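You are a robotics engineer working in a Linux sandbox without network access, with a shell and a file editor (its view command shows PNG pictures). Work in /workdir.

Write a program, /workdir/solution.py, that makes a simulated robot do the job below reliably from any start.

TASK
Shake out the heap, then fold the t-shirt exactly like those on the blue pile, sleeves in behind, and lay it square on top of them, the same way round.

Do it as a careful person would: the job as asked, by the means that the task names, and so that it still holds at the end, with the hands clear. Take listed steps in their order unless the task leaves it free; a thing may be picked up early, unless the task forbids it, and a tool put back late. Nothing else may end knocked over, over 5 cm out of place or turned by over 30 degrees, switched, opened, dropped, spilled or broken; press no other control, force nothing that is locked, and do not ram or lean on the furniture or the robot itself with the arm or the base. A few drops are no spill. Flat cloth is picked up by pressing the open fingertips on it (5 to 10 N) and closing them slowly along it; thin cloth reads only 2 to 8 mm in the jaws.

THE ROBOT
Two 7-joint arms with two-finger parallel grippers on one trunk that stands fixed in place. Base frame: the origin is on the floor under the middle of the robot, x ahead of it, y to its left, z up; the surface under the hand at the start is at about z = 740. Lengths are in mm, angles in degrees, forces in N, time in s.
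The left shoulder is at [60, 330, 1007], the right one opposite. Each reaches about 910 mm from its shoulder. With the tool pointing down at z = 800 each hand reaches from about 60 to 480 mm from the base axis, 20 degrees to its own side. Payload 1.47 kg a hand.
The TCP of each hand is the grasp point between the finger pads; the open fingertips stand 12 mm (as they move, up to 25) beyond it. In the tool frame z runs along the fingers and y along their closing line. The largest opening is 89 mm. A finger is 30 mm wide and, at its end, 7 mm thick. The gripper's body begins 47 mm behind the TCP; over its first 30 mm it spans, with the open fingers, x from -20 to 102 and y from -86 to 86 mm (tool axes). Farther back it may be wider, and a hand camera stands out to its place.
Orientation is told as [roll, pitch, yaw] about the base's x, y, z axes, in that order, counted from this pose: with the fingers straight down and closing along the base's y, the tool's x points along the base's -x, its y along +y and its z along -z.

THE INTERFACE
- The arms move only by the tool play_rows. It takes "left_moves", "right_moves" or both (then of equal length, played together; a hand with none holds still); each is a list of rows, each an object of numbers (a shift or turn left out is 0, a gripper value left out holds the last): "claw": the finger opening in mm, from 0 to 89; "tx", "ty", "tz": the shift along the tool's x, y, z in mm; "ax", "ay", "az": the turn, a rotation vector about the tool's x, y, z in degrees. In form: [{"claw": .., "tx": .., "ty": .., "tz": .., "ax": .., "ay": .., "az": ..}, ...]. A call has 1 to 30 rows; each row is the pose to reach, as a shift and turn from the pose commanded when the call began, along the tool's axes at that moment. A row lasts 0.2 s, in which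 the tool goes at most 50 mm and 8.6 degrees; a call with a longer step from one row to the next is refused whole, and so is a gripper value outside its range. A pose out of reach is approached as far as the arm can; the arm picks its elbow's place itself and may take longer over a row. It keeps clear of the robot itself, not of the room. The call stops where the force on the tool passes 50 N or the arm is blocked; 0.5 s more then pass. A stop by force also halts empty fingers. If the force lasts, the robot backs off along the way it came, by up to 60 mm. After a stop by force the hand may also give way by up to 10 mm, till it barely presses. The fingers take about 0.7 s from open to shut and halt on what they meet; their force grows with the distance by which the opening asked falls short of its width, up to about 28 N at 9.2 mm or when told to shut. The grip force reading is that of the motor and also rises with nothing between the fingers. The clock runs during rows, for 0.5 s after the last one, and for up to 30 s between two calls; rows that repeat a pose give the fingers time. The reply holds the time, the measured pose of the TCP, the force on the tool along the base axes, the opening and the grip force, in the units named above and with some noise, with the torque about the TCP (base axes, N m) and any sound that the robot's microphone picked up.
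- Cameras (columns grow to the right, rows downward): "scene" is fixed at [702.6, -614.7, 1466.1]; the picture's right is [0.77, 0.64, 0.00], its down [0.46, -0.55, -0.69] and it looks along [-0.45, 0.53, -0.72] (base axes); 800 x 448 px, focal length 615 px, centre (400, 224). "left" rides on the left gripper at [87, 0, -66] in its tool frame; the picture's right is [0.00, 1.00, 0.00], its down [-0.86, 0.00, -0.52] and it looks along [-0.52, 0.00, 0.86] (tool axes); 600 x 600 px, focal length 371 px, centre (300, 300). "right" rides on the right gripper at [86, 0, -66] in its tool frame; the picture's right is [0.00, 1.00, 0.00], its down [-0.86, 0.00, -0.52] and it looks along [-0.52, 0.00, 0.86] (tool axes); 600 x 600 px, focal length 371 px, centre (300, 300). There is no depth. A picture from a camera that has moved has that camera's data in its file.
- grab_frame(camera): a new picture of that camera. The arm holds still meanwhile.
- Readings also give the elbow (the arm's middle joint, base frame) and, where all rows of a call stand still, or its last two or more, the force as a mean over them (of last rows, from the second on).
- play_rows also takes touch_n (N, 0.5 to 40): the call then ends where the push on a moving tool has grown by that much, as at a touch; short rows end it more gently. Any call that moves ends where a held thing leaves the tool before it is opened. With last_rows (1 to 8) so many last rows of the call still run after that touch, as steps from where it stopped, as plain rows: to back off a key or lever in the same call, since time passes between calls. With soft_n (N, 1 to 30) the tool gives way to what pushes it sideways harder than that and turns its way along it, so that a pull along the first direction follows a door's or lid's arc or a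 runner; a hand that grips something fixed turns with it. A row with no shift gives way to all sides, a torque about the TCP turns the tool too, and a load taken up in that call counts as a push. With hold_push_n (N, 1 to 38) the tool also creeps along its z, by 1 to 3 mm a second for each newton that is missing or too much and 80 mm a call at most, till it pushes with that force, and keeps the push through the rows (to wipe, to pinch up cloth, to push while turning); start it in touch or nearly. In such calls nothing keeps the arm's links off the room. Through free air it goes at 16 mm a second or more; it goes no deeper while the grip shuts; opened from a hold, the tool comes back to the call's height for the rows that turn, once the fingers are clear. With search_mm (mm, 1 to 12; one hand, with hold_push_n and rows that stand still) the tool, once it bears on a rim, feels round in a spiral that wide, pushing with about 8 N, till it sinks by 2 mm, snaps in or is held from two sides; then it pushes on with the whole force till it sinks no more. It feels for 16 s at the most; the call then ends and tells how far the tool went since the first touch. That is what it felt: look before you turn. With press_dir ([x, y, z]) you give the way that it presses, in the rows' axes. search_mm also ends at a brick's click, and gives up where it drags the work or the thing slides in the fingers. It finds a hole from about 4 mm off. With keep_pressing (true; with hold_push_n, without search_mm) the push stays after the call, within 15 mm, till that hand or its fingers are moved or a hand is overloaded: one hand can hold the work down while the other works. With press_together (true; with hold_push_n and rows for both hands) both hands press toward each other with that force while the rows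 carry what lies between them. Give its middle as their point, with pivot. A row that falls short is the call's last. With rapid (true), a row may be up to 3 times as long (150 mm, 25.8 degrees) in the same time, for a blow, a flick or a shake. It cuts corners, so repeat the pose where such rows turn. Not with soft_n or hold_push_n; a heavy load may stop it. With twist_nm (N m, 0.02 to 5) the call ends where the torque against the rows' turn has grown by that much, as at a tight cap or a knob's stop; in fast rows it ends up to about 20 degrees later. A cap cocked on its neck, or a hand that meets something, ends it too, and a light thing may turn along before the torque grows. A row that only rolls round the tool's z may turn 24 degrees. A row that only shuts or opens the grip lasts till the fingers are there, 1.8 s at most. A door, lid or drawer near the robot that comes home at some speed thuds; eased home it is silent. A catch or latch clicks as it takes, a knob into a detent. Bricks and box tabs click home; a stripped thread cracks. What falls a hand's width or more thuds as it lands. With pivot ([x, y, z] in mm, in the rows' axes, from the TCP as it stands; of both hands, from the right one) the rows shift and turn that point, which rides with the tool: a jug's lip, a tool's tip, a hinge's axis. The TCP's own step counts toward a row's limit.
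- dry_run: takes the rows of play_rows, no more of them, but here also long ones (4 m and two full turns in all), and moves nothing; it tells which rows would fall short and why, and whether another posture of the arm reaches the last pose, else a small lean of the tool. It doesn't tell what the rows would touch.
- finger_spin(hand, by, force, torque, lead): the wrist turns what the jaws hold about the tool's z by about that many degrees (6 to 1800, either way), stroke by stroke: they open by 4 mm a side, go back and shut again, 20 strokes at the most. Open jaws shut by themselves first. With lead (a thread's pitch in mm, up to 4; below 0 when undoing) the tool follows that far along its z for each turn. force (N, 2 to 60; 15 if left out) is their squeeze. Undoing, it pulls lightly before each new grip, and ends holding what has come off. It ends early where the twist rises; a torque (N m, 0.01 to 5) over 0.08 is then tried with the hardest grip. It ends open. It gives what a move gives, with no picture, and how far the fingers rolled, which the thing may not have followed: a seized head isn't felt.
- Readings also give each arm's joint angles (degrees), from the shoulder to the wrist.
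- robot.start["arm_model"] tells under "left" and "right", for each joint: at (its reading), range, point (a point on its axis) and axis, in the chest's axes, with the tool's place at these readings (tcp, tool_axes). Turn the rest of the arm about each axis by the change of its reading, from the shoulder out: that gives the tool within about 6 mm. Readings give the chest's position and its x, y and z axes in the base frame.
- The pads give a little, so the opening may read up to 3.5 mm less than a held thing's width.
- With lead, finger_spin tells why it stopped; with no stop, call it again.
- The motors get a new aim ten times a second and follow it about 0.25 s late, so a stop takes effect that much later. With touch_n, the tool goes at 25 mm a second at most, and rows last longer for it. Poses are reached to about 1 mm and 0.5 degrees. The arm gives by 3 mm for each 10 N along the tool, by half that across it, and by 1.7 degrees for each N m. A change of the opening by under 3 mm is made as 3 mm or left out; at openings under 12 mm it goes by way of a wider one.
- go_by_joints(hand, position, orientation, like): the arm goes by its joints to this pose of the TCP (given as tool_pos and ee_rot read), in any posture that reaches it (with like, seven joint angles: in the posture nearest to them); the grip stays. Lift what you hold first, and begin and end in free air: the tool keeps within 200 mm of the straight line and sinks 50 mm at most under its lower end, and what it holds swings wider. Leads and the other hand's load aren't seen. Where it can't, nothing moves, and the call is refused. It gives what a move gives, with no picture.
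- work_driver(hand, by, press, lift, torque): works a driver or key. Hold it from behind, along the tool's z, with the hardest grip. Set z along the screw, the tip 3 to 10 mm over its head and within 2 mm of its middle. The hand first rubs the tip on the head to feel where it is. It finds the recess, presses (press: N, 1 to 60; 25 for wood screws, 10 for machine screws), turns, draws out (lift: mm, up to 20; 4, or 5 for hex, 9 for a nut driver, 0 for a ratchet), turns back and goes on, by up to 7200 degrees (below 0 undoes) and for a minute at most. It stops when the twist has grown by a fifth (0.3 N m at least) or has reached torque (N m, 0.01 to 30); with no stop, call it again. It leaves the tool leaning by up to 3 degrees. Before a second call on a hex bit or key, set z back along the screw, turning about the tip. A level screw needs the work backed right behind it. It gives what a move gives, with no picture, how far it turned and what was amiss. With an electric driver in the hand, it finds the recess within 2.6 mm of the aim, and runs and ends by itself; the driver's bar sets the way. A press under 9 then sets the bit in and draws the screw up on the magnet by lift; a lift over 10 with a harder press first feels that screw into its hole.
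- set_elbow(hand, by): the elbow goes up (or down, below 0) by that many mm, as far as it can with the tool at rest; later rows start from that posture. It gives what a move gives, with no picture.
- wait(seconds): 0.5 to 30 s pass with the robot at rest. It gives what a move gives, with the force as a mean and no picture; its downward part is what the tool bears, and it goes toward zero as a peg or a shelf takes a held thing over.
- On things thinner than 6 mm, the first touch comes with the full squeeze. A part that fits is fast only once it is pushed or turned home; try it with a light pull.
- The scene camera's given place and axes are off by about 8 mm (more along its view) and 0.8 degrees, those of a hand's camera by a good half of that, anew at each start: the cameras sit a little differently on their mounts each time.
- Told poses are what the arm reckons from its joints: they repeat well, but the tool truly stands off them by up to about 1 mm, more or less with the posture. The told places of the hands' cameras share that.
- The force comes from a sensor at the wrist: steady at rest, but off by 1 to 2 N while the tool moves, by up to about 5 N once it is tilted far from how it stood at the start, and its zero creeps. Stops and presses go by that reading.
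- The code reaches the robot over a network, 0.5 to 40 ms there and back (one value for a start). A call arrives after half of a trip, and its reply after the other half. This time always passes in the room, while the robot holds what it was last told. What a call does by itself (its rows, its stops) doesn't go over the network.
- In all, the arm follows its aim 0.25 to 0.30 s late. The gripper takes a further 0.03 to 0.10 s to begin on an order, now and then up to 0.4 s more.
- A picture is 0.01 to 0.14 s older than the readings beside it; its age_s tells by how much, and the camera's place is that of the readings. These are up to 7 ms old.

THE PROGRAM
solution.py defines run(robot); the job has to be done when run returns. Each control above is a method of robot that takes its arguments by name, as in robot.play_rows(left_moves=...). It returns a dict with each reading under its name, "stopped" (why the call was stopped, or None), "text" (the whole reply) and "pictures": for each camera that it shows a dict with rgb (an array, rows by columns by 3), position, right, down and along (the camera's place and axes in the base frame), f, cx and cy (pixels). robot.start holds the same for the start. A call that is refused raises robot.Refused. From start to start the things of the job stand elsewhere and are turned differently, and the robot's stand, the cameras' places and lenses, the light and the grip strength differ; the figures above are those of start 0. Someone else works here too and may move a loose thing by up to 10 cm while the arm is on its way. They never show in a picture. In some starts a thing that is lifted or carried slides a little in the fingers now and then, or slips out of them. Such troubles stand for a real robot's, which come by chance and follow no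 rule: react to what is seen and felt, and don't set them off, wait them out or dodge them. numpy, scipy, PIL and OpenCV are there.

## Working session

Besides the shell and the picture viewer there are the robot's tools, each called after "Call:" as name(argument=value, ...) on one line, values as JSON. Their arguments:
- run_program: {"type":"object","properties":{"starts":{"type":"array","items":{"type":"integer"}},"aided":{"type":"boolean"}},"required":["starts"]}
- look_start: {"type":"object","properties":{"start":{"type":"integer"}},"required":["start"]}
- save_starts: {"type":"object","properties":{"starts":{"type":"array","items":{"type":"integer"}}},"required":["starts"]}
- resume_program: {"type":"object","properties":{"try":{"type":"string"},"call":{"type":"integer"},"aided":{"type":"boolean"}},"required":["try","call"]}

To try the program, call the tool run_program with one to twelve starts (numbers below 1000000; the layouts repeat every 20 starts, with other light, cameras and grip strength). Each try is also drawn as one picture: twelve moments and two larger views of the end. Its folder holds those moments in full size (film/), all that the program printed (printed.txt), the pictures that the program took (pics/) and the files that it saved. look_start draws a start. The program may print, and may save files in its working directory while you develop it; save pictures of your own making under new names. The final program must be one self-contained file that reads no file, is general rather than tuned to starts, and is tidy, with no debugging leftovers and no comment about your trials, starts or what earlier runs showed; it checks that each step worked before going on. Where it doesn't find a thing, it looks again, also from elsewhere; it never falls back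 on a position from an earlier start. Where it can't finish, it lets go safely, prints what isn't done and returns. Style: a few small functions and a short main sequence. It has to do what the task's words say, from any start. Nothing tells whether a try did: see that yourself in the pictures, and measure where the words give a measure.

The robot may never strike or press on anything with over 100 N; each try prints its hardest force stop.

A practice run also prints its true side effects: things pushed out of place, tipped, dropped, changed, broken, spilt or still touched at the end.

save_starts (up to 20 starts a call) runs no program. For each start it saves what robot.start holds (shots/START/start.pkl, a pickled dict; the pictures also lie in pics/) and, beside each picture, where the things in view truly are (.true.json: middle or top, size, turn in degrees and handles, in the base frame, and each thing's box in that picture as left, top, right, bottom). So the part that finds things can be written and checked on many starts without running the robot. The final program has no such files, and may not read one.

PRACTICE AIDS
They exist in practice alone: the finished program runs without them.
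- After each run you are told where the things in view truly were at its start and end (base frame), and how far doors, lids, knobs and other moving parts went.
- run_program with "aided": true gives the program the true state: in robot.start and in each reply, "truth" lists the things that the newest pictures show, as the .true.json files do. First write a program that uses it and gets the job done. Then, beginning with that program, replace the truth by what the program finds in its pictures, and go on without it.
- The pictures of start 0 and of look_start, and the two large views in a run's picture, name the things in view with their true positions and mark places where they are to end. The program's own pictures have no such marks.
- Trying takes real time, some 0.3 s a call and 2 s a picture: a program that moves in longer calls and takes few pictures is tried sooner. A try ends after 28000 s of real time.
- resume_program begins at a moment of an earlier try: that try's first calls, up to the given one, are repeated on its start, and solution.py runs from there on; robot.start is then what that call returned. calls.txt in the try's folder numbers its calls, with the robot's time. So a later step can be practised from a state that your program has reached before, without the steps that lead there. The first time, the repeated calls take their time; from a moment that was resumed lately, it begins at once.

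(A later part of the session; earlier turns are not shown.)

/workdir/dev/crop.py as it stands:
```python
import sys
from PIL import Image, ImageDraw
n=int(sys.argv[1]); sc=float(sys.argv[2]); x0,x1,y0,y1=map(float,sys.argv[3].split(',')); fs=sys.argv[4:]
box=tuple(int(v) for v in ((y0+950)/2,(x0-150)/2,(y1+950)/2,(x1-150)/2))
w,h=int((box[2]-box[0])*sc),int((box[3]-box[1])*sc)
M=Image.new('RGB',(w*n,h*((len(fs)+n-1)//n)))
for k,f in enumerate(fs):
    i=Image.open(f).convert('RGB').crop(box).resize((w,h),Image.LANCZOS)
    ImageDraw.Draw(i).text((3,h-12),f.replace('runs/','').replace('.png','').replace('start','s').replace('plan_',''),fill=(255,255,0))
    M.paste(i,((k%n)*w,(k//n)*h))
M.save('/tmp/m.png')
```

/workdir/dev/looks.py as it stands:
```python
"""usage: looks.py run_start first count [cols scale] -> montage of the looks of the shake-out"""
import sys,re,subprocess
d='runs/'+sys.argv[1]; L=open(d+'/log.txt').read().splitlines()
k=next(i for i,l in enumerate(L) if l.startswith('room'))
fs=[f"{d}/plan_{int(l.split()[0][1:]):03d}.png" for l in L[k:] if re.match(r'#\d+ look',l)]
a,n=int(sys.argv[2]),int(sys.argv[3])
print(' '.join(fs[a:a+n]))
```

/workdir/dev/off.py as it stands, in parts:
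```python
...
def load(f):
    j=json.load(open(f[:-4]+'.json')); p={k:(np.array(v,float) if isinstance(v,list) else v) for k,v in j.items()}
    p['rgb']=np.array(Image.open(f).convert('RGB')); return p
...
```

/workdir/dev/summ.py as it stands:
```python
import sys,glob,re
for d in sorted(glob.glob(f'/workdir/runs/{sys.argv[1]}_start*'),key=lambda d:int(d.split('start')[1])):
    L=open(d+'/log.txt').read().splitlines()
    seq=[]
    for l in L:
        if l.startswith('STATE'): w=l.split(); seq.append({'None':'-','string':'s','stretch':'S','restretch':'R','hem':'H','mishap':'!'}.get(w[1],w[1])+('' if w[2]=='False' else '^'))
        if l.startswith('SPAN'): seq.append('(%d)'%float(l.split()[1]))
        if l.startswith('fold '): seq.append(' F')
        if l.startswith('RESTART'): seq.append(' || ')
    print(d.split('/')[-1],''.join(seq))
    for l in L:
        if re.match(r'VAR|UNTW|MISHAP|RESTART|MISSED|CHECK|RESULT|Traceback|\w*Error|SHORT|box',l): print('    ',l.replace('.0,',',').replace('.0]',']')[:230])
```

Call:
run_program(starts=[48,49,50,51,52,53,54,55,56,57,58,59], aided=true)

```text
start 48: the program ran to its end; ended at 510 s after 222 calls; force stops 0; side effects: none; picture: runs/046_start48/film.png
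truly, at the start (base frame, mm): blue painting t-shirt middle [512.0, -259.0, 772.0], its own corners (two of the hem, then the upper outer ends) [[591.0, -255.0, 741.0], [519.0, -264.0, 741.0], [463.0, -161.0, 741.0], [567.0, -336.0, 741.0]], the middle of its top edge [428.0, -237.0, 745.0], 21% lying open; folded painting t-shirt middle [347.0, 98.0, 771.0], turned -89.0 degrees; folded painting t-shirt middle [358.0, 102.0, 750.0], turned -91.0 degrees; washing basket middle [802.0, 50.0, 782.0], turned 92.0 degrees
truly, at the end (base frame, mm): blue painting t-shirt middle [405.0, -332.0, 757.0], its own corners (two of the hem, then the upper outer ends) [[425.0, -353.0, 755.0], [385.0, -563.0, 750.0], [419.0, -447.0, 741.0], [446.0, -97.0, 745.0]], the middle of its top edge [422.0, -277.0, 741.0], 38% lying open; folded painting t-shirt middle [347.0, 98.0, 771.0], turned -89.0 degrees; folded painting t-shirt middle [358.0, 102.0, 750.0], turned -91.0 degrees

start 49: the program ran to its end; ended at 339 s after 155 calls; force stops 0; side effects: none; picture: runs/046_start49/film.png
truly, at the start (base frame, mm): blue painting t-shirt middle [518.0, -241.0, 772.0], its own corners (two of the hem, then the upper outer ends) [[439.0, -245.0, 741.0], [511.0, -236.0, 741.0], [568.0, -339.0, 741.0], [463.0, -164.0, 741.0]], the middle of its top edge [602.0, -263.0, 745.0], 20% lying open; folded painting t-shirt middle [392.0, 62.0, 771.0], turned -63.0 degrees; folded painting t-shirt middle [399.0, 67.0, 750.0], turned -66.0 degrees
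truly, at the end (base frame, mm): blue painting t-shirt middle [379.0, 44.0, 796.0], its own corners (two of the hem, then the upper outer ends) [[388.0, 173.0, 783.0], [462.0, 12.0, 789.0], [432.0, 71.0, 790.0], [382.0, 94.0, 803.0]], the middle of its top edge [473.0, 80.0, 783.0], 32% lying open; folded painting t-shirt middle [392.0, 62.0, 771.0], turned -63.0 degrees; folded painting t-shirt middle [399.0, 67.0, 750.0], turned -66.0 degrees

start 50: the program ran to its end; ended at 547 s after 248 calls; force stops 0; side effects: none; picture: runs/046_start50/film.png
truly, at the start (base frame, mm): blue painting t-shirt middle [512.0, -259.0, 772.0], its own corners (two of the hem, then the upper outer ends) [[591.0, -255.0, 741.0], [519.0, -264.0, 741.0], [463.0, -161.0, 741.0], [567.0, -336.0, 741.0]], the middle of its top edge [428.0, -237.0, 745.0], 21% lying open; folded painting t-shirt middle [406.0, 41.0, 771.0], turned -70.0 degrees; folded painting t-shirt middle [414.0, 50.0, 750.0], turned -73.0 degrees; washing basket middle [771.0, 63.0, 782.0], turned 68.0 degrees
truly, at the end (base frame, mm): blue painting t-shirt middle [388.0, 45.0, 796.0], its own corners (two of the hem, then the upper outer ends) [[422.0, 140.0, 785.0], [443.0, 18.0, 800.0], [434.0, 47.0, 784.0], [446.0, 78.0, 783.0]], the middle of its top edge [500.0, 75.0, 783.0], 31% lying open; folded painting t-shirt middle [406.0, 41.0, 771.0], turned -70.0 degrees; folded painting t-shirt middle [414.0, 50.0, 750.0], turned -73.0 degrees

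start 51: the program ran to its end; ended at 472 s after 205 calls; force stops 0; side effects: none; picture: runs/046_start51/film.png
truly, at the start (base frame, mm): blue painting t-shirt middle [512.0, -209.0, 772.0], its own corners (two of the hem, then the upper outer ends) [[591.0, -204.0, 741.0], [519.0, -213.0, 741.0], [463.0, -111.0, 741.0], [567.0, -286.0, 741.0]], the middle of its top edge [428.0, -187.0, 745.0], 21% lying open; folded painting t-shirt middle [481.0, 62.0, 771.0], turned -77.0 degrees; folded painting t-shirt middle [492.0, 74.0, 750.0], turned -80.0 degrees
truly, at the end (base frame, mm): blue painting t-shirt middle [395.0, -330.0, 761.0], its own corners (two of the hem, then the upper outer ends) [[440.0, -382.0, 742.0], [370.0, -556.0, 750.0], [397.0, -430.0, 741.0], [450.0, -114.0, 750.0]], the middle of its top edge [436.0, -279.0, 744.0], 31% lying open; folded painting t-shirt middle [481.0, 62.0, 771.0], turned -77.0 degrees; folded painting t-shirt middle [492.0, 74.0, 750.0], turned -80.0 degrees

start 52: the program ran to its end; ended at 482 s after 211 calls; force stops 0; side effects: none; picture: runs/046_start52/film.png
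truly, at the start (base frame, mm): blue painting t-shirt middle [515.0, -263.0, 775.0], its own corners (two of the hem, then the upper outer ends) [[508.0, -307.0, 741.0], [488.0, -257.0, 742.0], [505.0, -147.0, 741.0], [573.0, -303.0, 741.0]], the middle of its top edge [516.0, -233.0, 796.0], 18% lying open; folded painting t-shirt middle [345.0, 48.0, 771.0], turned -89.0 degrees; folded painting t-shirt middle [355.0, 52.0, 750.0], turned -91.0 degrees
truly, at the end (base frame, mm): blue painting t-shirt middle [453.0, -299.0, 745.0], its own corners (two of the hem, then the upper outer ends) [[247.0, -451.0, 755.0], [228.0, -149.0, 751.0], [550.0, -109.0, 743.0], [566.0, -534.0, 744.0]], the middle of its top edge [654.0, -291.0, 744.0], 93% lying open; folded painting t-shirt middle [345.0, 48.0, 771.0], turned -89.0 degrees; folded painting t-shirt middle [355.0, 52.0, 750.0], turned -91.0 degrees

start 53: the program ran to its end; ended at 515 s after 216 calls; force stops 0; side effects: none; picture: runs/046_start53/film.png
truly, at the start (base frame, mm): blue painting t-shirt middle [615.0, -213.0, 775.0], its own corners (two of the hem, then the upper outer ends) [[608.0, -256.0, 741.0], [588.0, -207.0, 742.0], [606.0, -97.0, 741.0], [673.0, -252.0, 741.0]], the middle of its top edge [616.0, -183.0, 796.0], 18% lying open; folded painting t-shirt middle [468.0, 146.0, 771.0], turned -84.0 degrees; folded painting t-shirt middle [480.0, 154.0, 750.0], turned -87.0 degrees
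truly, at the end (base frame, mm): blue painting t-shirt middle [545.0, -333.0, 763.0], its own corners (two of the hem, then the upper outer ends) [[470.0, -441.0, 750.0], [552.0, -220.0, 821.0], [512.0, -184.0, 741.0], [583.0, -468.0, 741.0]], the middle of its top edge [556.0, -327.0, 749.0], 28% lying open; folded painting t-shirt middle [468.0, 146.0, 771.0], turned -84.0 degrees

start 54: the program ran to its end; ended at 524 s after 227 calls; force stops 0; side effects: none; picture: runs/046_start54/film.png
truly, at the start (base frame, mm): blue painting t-shirt middle [515.0, -213.0, 775.0], its own corners (two of the hem, then the upper outer ends) [[508.0, -257.0, 741.0], [488.0, -207.0, 742.0], [505.0, -97.0, 741.0], [573.0, -253.0, 741.0]], the middle of its top edge [516.0, -183.0, 796.0], 18% lying open; folded painting t-shirt middle [397.0, 115.0, 771.0], turned -111.0 degrees; folded painting t-shirt middle [406.0, 118.0, 750.0], turned -114.0 degrees
truly, at the end (base frame, mm): blue painting t-shirt middle [469.0, -198.0, 748.0], its own corners (two of the hem, then the upper outer ends) [[239.0, -181.0, 742.0], [264.0, -248.0, 742.0], [579.0, -246.0, 741.0], [553.0, -208.0, 741.0]], the middle of its top edge [660.0, -180.0, 742.0], 47% lying open; folded painting t-shirt middle [397.0, 115.0, 771.0], turned -111.0 degrees; folded painting t-shirt middle [406.0, 118.0, 750.0], turned -114.0 degrees

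start 55: the program ran to its end; ended at 466 s after 209 calls; force stops 0; side effects: none; picture: runs/046_start55/film.png
truly, at the start (base frame, mm): blue painting t-shirt middle [515.0, -237.0, 775.0], its own corners (two of the hem, then the upper outer ends) [[522.0, -193.0, 741.0], [542.0, -243.0, 742.0], [525.0, -353.0, 741.0], [457.0, -197.0, 741.0]], the middle of its top edge [514.0, -267.0, 796.0], 18% lying open; folded painting t-shirt middle [398.0, 49.0, 771.0], turned -83.0 degrees; folded painting t-shirt middle [409.0, 58.0, 750.0], turned -86.0 degrees; washing basket middle [764.0, 77.0, 782.0], turned 82.0 degrees
truly, at the end (base frame, mm): blue painting t-shirt middle [486.0, -197.0, 749.0], its own corners (two of the hem, then the upper outer ends) [[250.0, -164.0, 742.0], [274.0, -209.0, 742.0], [611.0, -264.0, 741.0], [587.0, -232.0, 743.0]], the middle of its top edge [677.0, -180.0, 742.0], 47% lying open; folded painting t-shirt middle [398.0, 49.0, 771.0], turned -83.0 degrees; folded painting t-shirt middle [409.0, 58.0, 750.0], turned -86.0 degrees

start 56: the program ran to its end; ended at 632 s after 266 calls; force stops 0; side effects: none; picture: runs/046_start56/film.png
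truly, at the start (base frame, mm): blue painting t-shirt middle [515.0, -237.0, 775.0], its own corners (two of the hem, then the upper outer ends) [[522.0, -193.0, 741.0], [542.0, -243.0, 742.0], [525.0, -353.0, 741.0], [457.0, -197.0, 741.0]], the middle of its top edge [514.0, -267.0, 796.0], 18% lying open; folded painting t-shirt middle [392.0, 6.0, 771.0], turned -104.0 degrees; folded painting t-shirt middle [402.0, 6.0, 750.0], turned -107.0 degrees
truly, at the end (base frame, mm): blue painting t-shirt middle [377.0, 9.0, 796.0], its own corners (two of the hem, then the upper outer ends) [[458.0, 111.0, 773.0], [415.0, -54.0, 787.0], [427.0, -42.0, 789.0], [425.0, 13.0, 794.0]], the middle of its top edge [493.0, -23.0, 783.0], 34% lying open; folded painting t-shirt middle [392.0, 6.0, 771.0], turned -104.0 degrees; folded painting t-shirt middle [402.0, 6.0, 750.0], turned -107.0 degrees

start 57: the program ran to its end; ended at 345 s after 155 calls; force stops 0; side effects: none; picture: runs/046_start57/film.png
truly, at the start (base frame, mm): blue painting t-shirt middle [518.0, -241.0, 772.0], its own corners (two of the hem, then the upper outer ends) [[439.0, -245.0, 741.0], [511.0, -236.0, 741.0], [568.0, -339.0, 741.0], [463.0, -164.0, 741.0]], the middle of its top edge [602.0, -263.0, 745.0], 20% lying open; folded painting t-shirt middle [372.0, 12.0, 771.0], turned -96.0 degrees; folded painting t-shirt middle [382.0, 9.0, 750.0], turned -99.0 degrees; washing basket middle [796.0, 51.0, 782.0], turned 98.0 degrees
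truly, at the end (base frame, mm): blue painting t-shirt middle [360.0, 12.0, 796.0], its own corners (two of the hem, then the upper outer ends) [[427.0, 90.0, 790.0], [396.0, -39.0, 795.0], [399.0, -27.0, 794.0], [407.0, 24.0, 794.0]], the middle of its top edge [476.0, 4.0, 783.0], 31% lying open; folded painting t-shirt middle [372.0, 12.0, 771.0], turned -96.0 degrees; folded painting t-shirt middle [382.0, 9.0, 750.0], turned -99.0 degrees

start 58: the program ran to its end; ended at 434 s after 198 calls; force stops 0; side effects: none; picture: runs/046_start58/film.png
truly, at the start (base frame, mm): blue painting t-shirt middle [565.0, -163.0, 775.0], its own corners (two of the hem, then the upper outer ends) [[558.0, -207.0, 741.0], [538.0, -157.0, 742.0], [555.0, -47.0, 741.0], [623.0, -203.0, 741.0]], the middle of its top edge [566.0, -133.0, 796.0], 18% lying open; folded painting t-shirt middle [430.0, 109.0, 771.0], turned -78.0 degrees; folded painting t-shirt middle [441.0, 122.0, 750.0], turned -80.0 degrees; washing basket middle [849.0, 202.0, 782.0], turned 91.0 degrees
truly, at the end (base frame, mm): blue painting t-shirt middle [411.0, -266.0, 748.0], its own corners (two of the hem, then the upper outer ends) [[506.0, -308.0, 768.0], [324.0, -512.0, 752.0], [578.0, -394.0, 741.0], [327.0, -4.0, 750.0]], the middle of its top edge [502.0, -151.0, 742.0], 57% lying open; folded painting t-shirt middle [431.0, 110.0, 771.0], turned -77.0 degrees; folded painting t-shirt middle [441.0, 122.0, 750.0], turned -80.0 degrees

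start 59: the program ran to its end; ended at 257 s after 118 calls; force stops 0; side effects: none; picture: runs/046_start59/film.png
truly, at the start (base frame, mm): blue painting t-shirt middle [518.0, -241.0, 772.0], its own corners (two of the hem, then the upper outer ends) [[439.0, -245.0, 741.0], [511.0, -236.0, 741.0], [568.0, -339.0, 741.0], [463.0, -164.0, 741.0]], the middle of its top edge [602.0, -263.0, 745.0], 20% lying open; folded painting t-shirt middle [436.0, 58.0, 771.0], turned -105.0 degrees; folded painting t-shirt middle [446.0, 58.0, 750.0], turned -107.0 degrees
truly, at the end (base frame, mm): blue painting t-shirt middle [477.0, -198.0, 749.0], its own corners (two of the hem, then the upper outer ends) [[249.0, -154.0, 742.0], [268.0, -185.0, 742.0], [591.0, -262.0, 741.0], [551.0, -237.0, 748.0]], the middle of its top edge [662.0, -209.0, 742.0], 46% lying open; folded painting t-shirt middle [436.0, 58.0, 771.0], turned -105.0 degrees; folded painting t-shirt middle [446.0, 58.0, 750.0], turned -107.0 degrees
```

```bash
cd /workdir; sed -i "s/if l.startswith('fold '): seq.append(' F')/if l.startswith('side '): seq.append(' F')/; s/VAR|UNTW|/room|side|/; s/\[:230\]/[:250]/" dev/summ.py; python3 dev/summ.py 046; python3 dev/crop.py 12 0.42 150,850,-700,40 $(for s in 48 51 52 53 58; do python3 dev/looks.py 046_start$s 0 12; done)
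```

```text
046_start48 -ss(487)S(383)Rs(430)S(311)Rs(506)S(405)R^(311)H || 
     room 182.0 -62.0 -830.0
     RESTART the shirt does not come to lie open
046_start49 -s(456)S^(485)R^(296) F F || 
     room 186.0 -74.0 -832.0
     side -1 [660.53, -295.99] 3.56 12.8 [2.2, 133.6] [[112, 165], [178, 232], [138, 196], [147, 148], [155, 148], [159, 149], [160, 147]] neck [-12, 13]
     side 1 [668.16, -196.37] -2.33 11.17 [4.2, 125.36] [[96, 168], [94, 236], [92, 202], [89, 147], [85, 156], [79, 162], [76, 166]] neck [-10, 22]
     box [688, -192] 0.0 [180, 450] [15.06, 129.19] [[88, 86], [86, 88], [86, 90], [88, 90], [90, 80], [88, 76], [88, 78]] neck [4, 35]
     CHECK 33.51 [-106.64, -109.67] [128.2, 127.29] 641 [27.8, 14.67] [189.38, 231.3]
     RESULT {'corners': [[-105, 105], [76, 128], [125, -78], [-81, -88]], 'neck': [21, -80], 'own': [[-101, -47], [76, -40], [10, -40], [-33, -6]], 'top': 821, 'est': [[-4, -1], -2]}
     RESTART the shirt does not lie square on the pile
046_start50 -ss(465)S(365)R(332)H^!^s(522)S^(469)R(304) F F || 
     room 182.0 -86.0 -828.0
     MISHAP a part of the shirt is out of the left hand's reach
     side -1 [659.75, -331.17] -1.3 13.69 [3.69, 145.18] [[158, 174], [239, 239], [204, 203], [158, 150], [159, 149], [159, 147], [166, 144]] neck [5, 9]
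     side 1 [673.77, -206.25] -5.27 6.74 [5.49, 144.7] [[87, 176], [85, 245], [84, 207], [82, 157], [79, 158], [75, 160], [72, 161]] neck [2, 14]
     box [672.7, -215.2] -4.9 [167.27, 432.64] [6.99, 142.86] [[83, 82], [83, 82], [83, 78], [82, 77], [80, 74], [76, 71], [75, 70]] neck [9, 11]
     CHECK 25.09 [-120.87, -114.75] [100.03, 126.98] 562 [6.85, 23.51] [191.55, 231.89]
     RESULT {'corners': [[-92, 118], [76, 121], [95, -89], [-116, -87]], 'neck': [0, -100], 'own': [[-88, -49], [34, -27], [4, -28], [-21, -50]], 'top': 822, 'est': [[-7, 1], -2]}
     RESTART the shirt does not lie square on the pile
046_start51 -ss^s^s^(431)S(378)R!s(520)S(460)R(302)H || 
     room 178.0 -54.0 -778.0
     MISHAP a part of the shirt is out of the left hand's reach
     RESTART the shirt does not come to lie open
046_start52 -ss(482)S(353)H!s(498)S^!^s(501)S(485)R(302) || 
     room 180.0 -54.0 -834.0
     MISHAP the fingers did not get hold of the shirt
     MISHAP a part of the shirt is out of the left hand's reach
     RESTART the shirt does not come to lie open
046_start53 -ss(478)S(335)R^(339)H^(284)!s(412)S!s(478)S(296) || 
     room 288.0 -40.0 -778.0
     MISHAP a place is out of the left hand's reach
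     MISHAP a part of the shirt is out of the left hand's reach
     MISHAP a place is out of the left hand's reach
     RESTART the shirt does not come to lie open
046_start54 -ss(477)S(359)H(292)Hs(503)S(450)R(310) F F || 
     room 186.0 -18.0 -784.0
     side -1 [667.59, -247.64] -0.3 8.24 [-1.91, 147.83] [[161, 157], [217, 237], [193, 199], [154, 158], [154, 158], [154, 158], [155, 156]] neck [-16, 13]
     side 1 [664.99, -185.14] 0.39 5.36 [-0.19, 142.72] [[76, 168], [76, 244], [76, 204], [79, 159], [79, 157], [80, 158], [80, 156]] neck [-9, 11]
     box [673.3, -193.01] 1.09 [166.21, 434.21] [-5.75, 141.51] [[82, 78], [83, 79], [80, 80], [81, 81], [79, 82], [80, 83], [83, 79]] neck [-13, 13]
     RESTART the sides did not fold to the width of those on the pile
046_start55 -s^(509)S(459)R(286)Hs(508)S^(460)R(301) F F || 
     room 188.0 -62.0 -828.0
     side -1 [667.37, -297.49] 0.32 8.66 [2.46, 144.7] [[174, 152], [210, 234], [170, 200], [155, 155], [155, 157], [151, 161], [152, 162]] neck [-12, 11]
     side 1 [684.57, -183.85] 0.22 4.57 [4, 135.76] [[70, 168], [74, 244], [76, 204], [81, 157], [83, 159], [83, 159], [83, 159]] neck [-8, 12]
     box [692, -196] 0.0 [164, 438] [-2.92, 137.1] [[80, 76], [80, 74], [82, 76], [82, 80], [80, 80], [82, 82], [82, 82]] neck [-16, 15]
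     RESTART the sides did not fold to the width of those on the pile
046_start56 -s^(491)S(462)R(280)Hs(509)S!s(519)S^(485)R(301) F F
     room 186.0 -120.0 -828.0
     MISHAP a part of the shirt is out of the left hand's reach
     side -1 [661.95, -347.69] -0.1 10.85 [6.46, 144.66] [[162, 162], [240, 238], [201, 199], [153, 155], [151, 155], [149, 155], [157, 155]] neck [-4, 10]
     side 1 [676.62, -229.31] -2.18 4.99 [6.61, 140.43] [[78, 163], [79, 243], [83, 203], [87, 158], [88, 158], [86, 160], [78, 160]] neck [-5, 12]
     box [689.56, -229.52] 0.57 [176.09, 439.05] [12.49, 138.21] [[78, 88], [79, 87], [79, 87], [86, 86], [86, 86], [87, 87], [82, 87]] neck [0, 16]
     CHECK 21.15 [-115.3, -113.37] [112.08, 127.54] 617 [15.59, 19.28] [188.3, 229.79]
     RESULT {'corners': [[80, 119], [118, -92], [-90, -94], [-94, 110]], 'neck': [4, -105], 'own': [[-118, -39], [53, -37], [38, -46], [-15, -30]], 'top': 819, 'est': [[-1, -1], -1]}
046_start57 -s(463)S^(467)R(282) F F
     room 186.0 -104.0 -832.0
     side -1 [662.67, -330.01] 1.72 12.8 [2.1, 133.78] [[150, 158], [217, 225], [169, 193], [155, 147], [157, 148], [159, 149], [157, 148]] neck [-10, 9]
     side 1 [676.41, -204.72] -1.32 5.87 [9.48, 132.51] [[72, 165], [74, 236], [77, 201], [80, 157], [84, 158], [87, 160], [74, 161]] neck [-8, 15]
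     box [688.58, -200.24] 1.64 [177.36, 441.36] [12.49, 128.98] [[66, 89], [69, 87], [73, 83], [77, 83], [85, 84], [89, 82], [72, 82]] neck [8, 18]
     CHECK 10.11 [-101.66, -119.41] [104.7, 126.04] 691 [10.31, 5.16] [190.37, 231.86]
     RESULT {'corners': [[87, 114], [91, -114], [-87, -107], [-83, 114]], 'neck': [-3, -104], 'own': [[-83, -47], [48, -29], [36, -31], [-16, -34]], 'top': 819, 'est': [[-1, -2], -1]}
046_start58 -ss(448)S(314)R^(294)Hs(521)S^!^!^!^!^ || 
     room 236.0 -10.0 -728.0
     MISHAP the fingers did not get hold of the shirt
     MISHAP the fingers did not get hold of the shirt
     MISHAP the fingers did not get hold of the shirt
     MISHAP the fingers did not get hold of the shirt
     MISHAP the fingers did not get hold of the shirt
     RESTART the shirt does not come to lie open
046_start59 -s^(489)S(303) F F || 
     room 180.0 -66.0 -830.0
     side -1 [660.97, -317.65] -1.47 5.05 [-2.89, 144.76] [[160, 166], [197, 241], [188, 201], [160, 157], [160, 158], [157, 156], [155, 159]] neck [1, 14]
     side 1 [675.48, -206.8] -5.04 7.38 [-1.98, 139.48] [[85, 171], [85, 245], [84, 202], [84, 159], [84, 160], [84, 159], [82, 153]] neck [-1, 18]
     box [684.11, -204.67] -2.93 [161.03, 447.76] [1.64, 138.08] [[81, 78], [80, 77], [79, 78], [80, 78], [80, 80], [79, 80], [80, 79]] neck [5, 22]
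     RESTART the sides did not fold to the width of those on the pile
```

View /tmp/m.png

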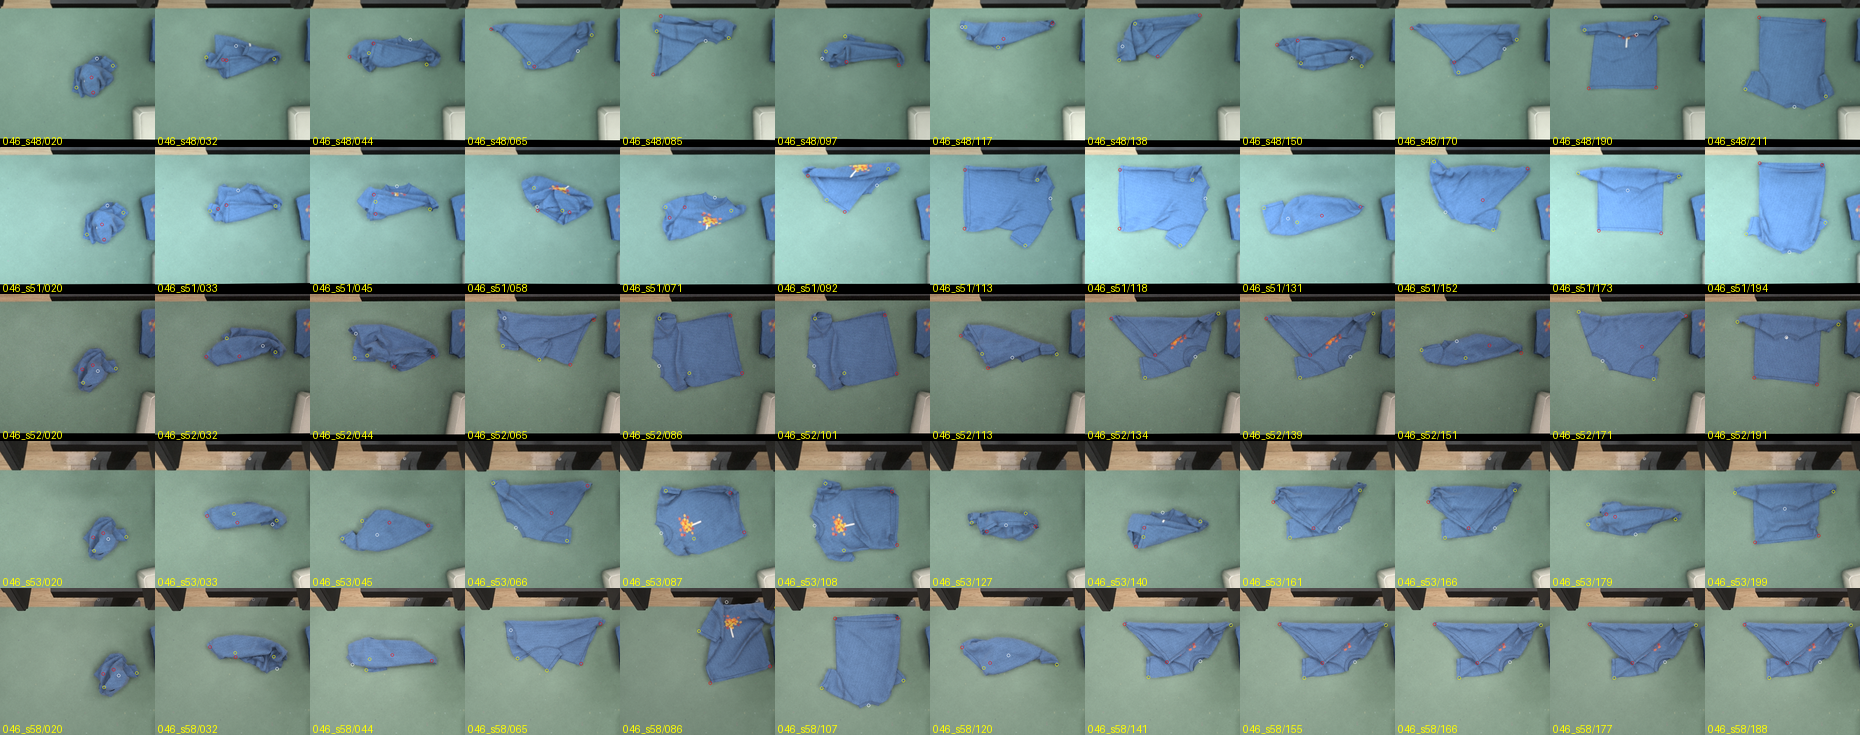

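```bash
cd /workdir; grep -B7 -m2 "did not get hold" runs/046_start58/log.txt | cut -c1-230; grep -B11 -m1 "did not get hold" runs/046_start52/log.txt | cut -c1-230; grep -A14 "SPAN 314" runs/046_start58/log.txt | cut -c1-200; python3 - <<'E'
import json,glob
for k in range(20):
    fs=glob.glob(f'shots/{k}/pics/*scene*.true.json') or glob.glob(f'shots/{k}/**/*scene*.true.json',recursive=True)
    if not fs: print(k,'-'); continue
    T=json.load(open(fs[0])); T=T if isinstance(T,list) else T.get('things',T)
    print(k,[(t['name'][:14],[round(v) for v in (t.get('centre') or t.get('top'))[:2]]) for t in T][:6])
E
python3 dev/show.py 046_start49 046_start50 046_start56 046_start57
```

```text
#144 [1669s 344]   | l [323, -17, 41] F[0.4, -0.1, 1.3] w50.4 g0 j-7 | r [561, -382, 41] F[-0.1, -0.6, -0.2] w49.7 g0 j48
#145 [1670s 345] touch_n stopped in row 1 (left hand): touch; the commanded pose now li | l [323, -17, 33] F[-0.3, -0.3, 0.7] w50.4 g0 j-7
#146 [1675s 347] hold_push_n press_dir claw[36, 22, 0]  | l [323, -17, 29] F[-0.1, -0.1, 0.8] w0.0 g18 j-7
#147 [1682s 350] touch_n stopped in row 2 (right hand): touch; the commanded pose now l | r [562, -383, 0] F[-0.5, -0.4, 1.2] w50.1 g0 j48
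#148 [1696s 352] hold_push_n press_dir claw[36, 22, 0]  | r [563, -383, 2] F[-2.1, -0.7, 7.3] w4.0 g26 j48
#149 [1707s 355]  claw36  | l [323, -17, 30] F[0.1, 0.3, 0.8] w36.0 g0 j-7 | r [563, -384, 2] F[-0.5, 0.4, 1.7] w36.0 g0 j47
#150 [1710s 356]   | l [323, -17, 120] F[-0.1, -0.1, 0.6] w36.0 g0 j-4 | r [561, -384, 87] F[-0.3, -0.6, -0.3] w36.0 g0 j49
MISHAP the fingers did not get hold of the shirt
--
STATE mishap True None
#156 [1718s 367]  claw50  | r [322, -16, 86] F[-0.8, -0.4, -0.3] w49.7 g0 j-58
#157 [1719s 367]   | r [321, -19, 45] F[-0.5, -0.3, -0.5] w49.7 g0 j-57
#158 [1720s 369] touch_n stopped in row 1 (right hand): touch; the commanded pose now l | r [322, -19, 32] F[-0.7, -0.5, -0.6] w49.7 g0 j-57
#159 [1727s 371] hold_push_n press_dir claw[36, 22, 0]  | r [321, -19, 26] F[-0.3, -0.2, 0.0] w0.0 g21 j-56
#160 [1732s 372]  claw36  | r [321, -19, 26] F[-0.3, -0.2, -0.2] w36.0 g0 j-56
#161 [1734s 373]   | r [321, -19, 115] F[-0.3, -0.6, -0.7] w36.0 g0 j-59
MISHAP the fingers did not get hold of the shirt
STATE hem False [[388.0, -145.0], -79, 151]
#87 [930s 190]  claw40  | r [255, -181, 80] F[-0.2, 0.2, 0.4] w40.0 g0 j163
#88 [935s 196]  claw40  | l [526, -130, 82] F[0.1, -0.3, 0.4] w40.0 g0 j-131
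#89 [936s 197]   | l [524, -126, 39] F[0.0, 0.4, 0.3] w40.0 g0 j-132 | r [255, -181, 40] F[-0.3, 0.1, 0.3] w40.0 g0 j175
#90 [945s 200] touch_n stopped in row 2 (left hand): touch; the commanded pose now li | l [525, -130, 2] F[0.3, 0.4, 1.6] w40.0 g0 j-132
#91 [988s 207] hold_push_n press_dir claw[26, 0]  | l [526, -132, 2] F[-0.4, -1.0, 6.9] w5.6 g5 j-132
#92 [993s 208] touch_n  | r [255, -181, 41] F[-0.2, 0.1, 0.3] w40.0 g0 j175
#93 [1002s 209] hold_push_n press_dir claw[26, 0]  | r [255, -181, 39] F[-0.1, 0.1, 0.1] w0.0 g23 j175
#94 [1007s 210]  claw0  | l [526, -132, 2] F[-0.4, -1.1, 7.0] w5.6 g4 j-132 | r [255, -181, 39] F[-0.1, 0.1, 0.2] w0.0 g22 j175
#95 [1022s 212]  claw36  | l [525, -132, 2] F[0.3, -0.5, 2.1] w36.4 g0 j-132 | r [255, -181, 39] F[-0.1, 0.1, 0.2] w36.0 g0 j175
#96 [1027s 214]   | l [524, -129, 85] F[-0.3, 0.3, 0.6] w36.4 g0 j-131 | r [255, -182, 129] F[-0.3, 0.0, 0.1] w36.0 g0 j169
MISHAP the fingers did not get hold of the shirt
SPAN 314.47
#77 [949s 177]   | l [497, -138, 491] F[0.2, -0.3, 0.1] w2.9 g11 j-43 | r [495, -441, 491] F[-0.4, 0.4, -0.3] w4.8 g26 j76
#78 [961s 178] rapid  | l [496, -138, 491] F[0.1, -0.5, 0.2] w2.9 g11 j-43 | r [495, -441, 491] F[-0.1, 0.4, -0.7] w4.8 g26 j76
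#79 [997s 184]   | l [324, -92, 12] F[0.5, -2.5, 1.4] w2.9 g12 j-34 | r [324, -404, 12] F[-0.2, 2.5, 0.2] w4.8 g26 j74
#80 [1003s 185]  claw16  | l [325, -92, 12] F[0.4, 0.1, 0.6] w16.0 g0 j-34 | r [325, -405, 13] F[-0.3, -0.3, -0.1] w15.6 g0 j74
#81 [1008s 186]   | l [295, -92, 17] F[0.4, -0.1, 0.3] w16.0 g0 j-30 | r [295, -405, 17] F[-0.2, -0.1, 0.0] w15.6 g0 j71
#82 [1013s 186]  claw16  | l [295, -92, 17] F[0.2, -0.2, 0.0] w16.0 g0 j-30 | r [295, -405, 17] F[-0.2, 0.0, 0.0] w15.6 g0 j71
#83 [1020s 188]   | l [295, -92, 107] F[0.3, -0.7, 0.2] w16.0 g0 j-30 | r [295, -405, 107] F[-0.5, -0.1, -0.4] w15.6 g0 j70
#84 [1036s 191]  claw89  | l [382, 319, 338] F[0.0, -0.4, 0.1] w88.8 g0 j1
#85 [1038s 194]  claw89  | r [454, -281, 565] F[-0.6, -0.2, 0.0] w88.4 g0 j7
#86 look [[[603.0, -270.0, 752.0], [522.0, 16.0, 742.0], [243.0, 45.0, 752.0], [355.0, -323.0, 743.0]], [216.0, -191.0, 693.0], 0.73, 766.0]
fit [562.59, -212.13] -16.95 [15.32, 32.74, 42.64, 50.43, 68.27]
open 42.64 [97.25, 208.31] [364.01, 358.48, 322.67]
hem 0.94
STATE restretch True [[561.0, -124.0], 195, 147]
0 [('blue painting ', [512, -259]), ('folded paintin', [370, 54]), ('folded paintin', [379, 58]), ('washing basket', [769, 73])]
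1 [('blue painting ', [512, -209]), ('folded paintin', [422, 51]), ('folded paintin', [432, 54]), ('washing basket', [785, 124])]
2 [('blue painting ', [515, -263]), ('folded paintin', [400, 73]), ('folded paintin', [411, 83])]
3 [('blue painting ', [518, -291]), ('folded paintin', [371, -23]), ('folded paintin', [381, -10])]
4 [('blue painting ', [515, -137]), ('folded paintin', [431, 165]), ('folded paintin', [441, 164])]
5 [('blue painting ', [515, -187]), ('folded paintin', [437, 121]), ('folded paintin', [447, 133])]
6 [('blue painting ', [515, -263]), ('folded paintin', [351, 76]), ('folded paintin', [362, 85])]
7 [('blue painting ', [518, -241]), ('folded paintin', [379, 36]), ('folded paintin', [385, 41])]
8 [('blue painting ', [512, -259]), ('folded paintin', [347, 98]), ('folded paintin', [358, 102])]
9 [('blue painting ', [518, -241]), ('folded paintin', [392, 62]), ('folded paintin', [399, 67]), ('washing basket', [773, 106])]
10 [('blue painting ', [512, -259]), ('folded paintin', [406, 41]), ('folded paintin', [414, 50])]
11 [('blue painting ', [512, -209]), ('folded paintin', [481, 62]), ('folded paintin', [492, 74]), ('washing basket', [798, 136])]
12 [('blue painting ', [515, -263]), ('folded paintin', [345, 48]), ('folded paintin', [355, 52]), ('washing basket', [783, 64])]
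13 [('blue painting ', [615, -213]), ('folded paintin', [468, 146])]
14 [('blue painting ', [515, -213]), ('folded paintin', [397, 115]), ('folded paintin', [406, 118])]
15 [('blue painting ', [515, -237]), ('folded paintin', [398, 49]), ('folded paintin', [409, 58]), ('washing basket', [764, 77])]
16 [('blue painting ', [515, -237]), ('folded paintin', [392, 6]), ('folded paintin', [402, 6])]
17 [('blue painting ', [518, -241]), ('folded paintin', [372, 12]), ('folded paintin', [382, 9]), ('washing basket', [796, 51])]
18 [('blue painting ', [565, -163]), ('folded paintin', [430, 110]), ('folded paintin', [441, 122]), ('blue ringed br', [620, -762])]
19 [('blue painting ', [518, -241]), ('folded paintin', [436, 58]), ('folded paintin', [446, 58]), ('washing basket', [808, 91])]
```

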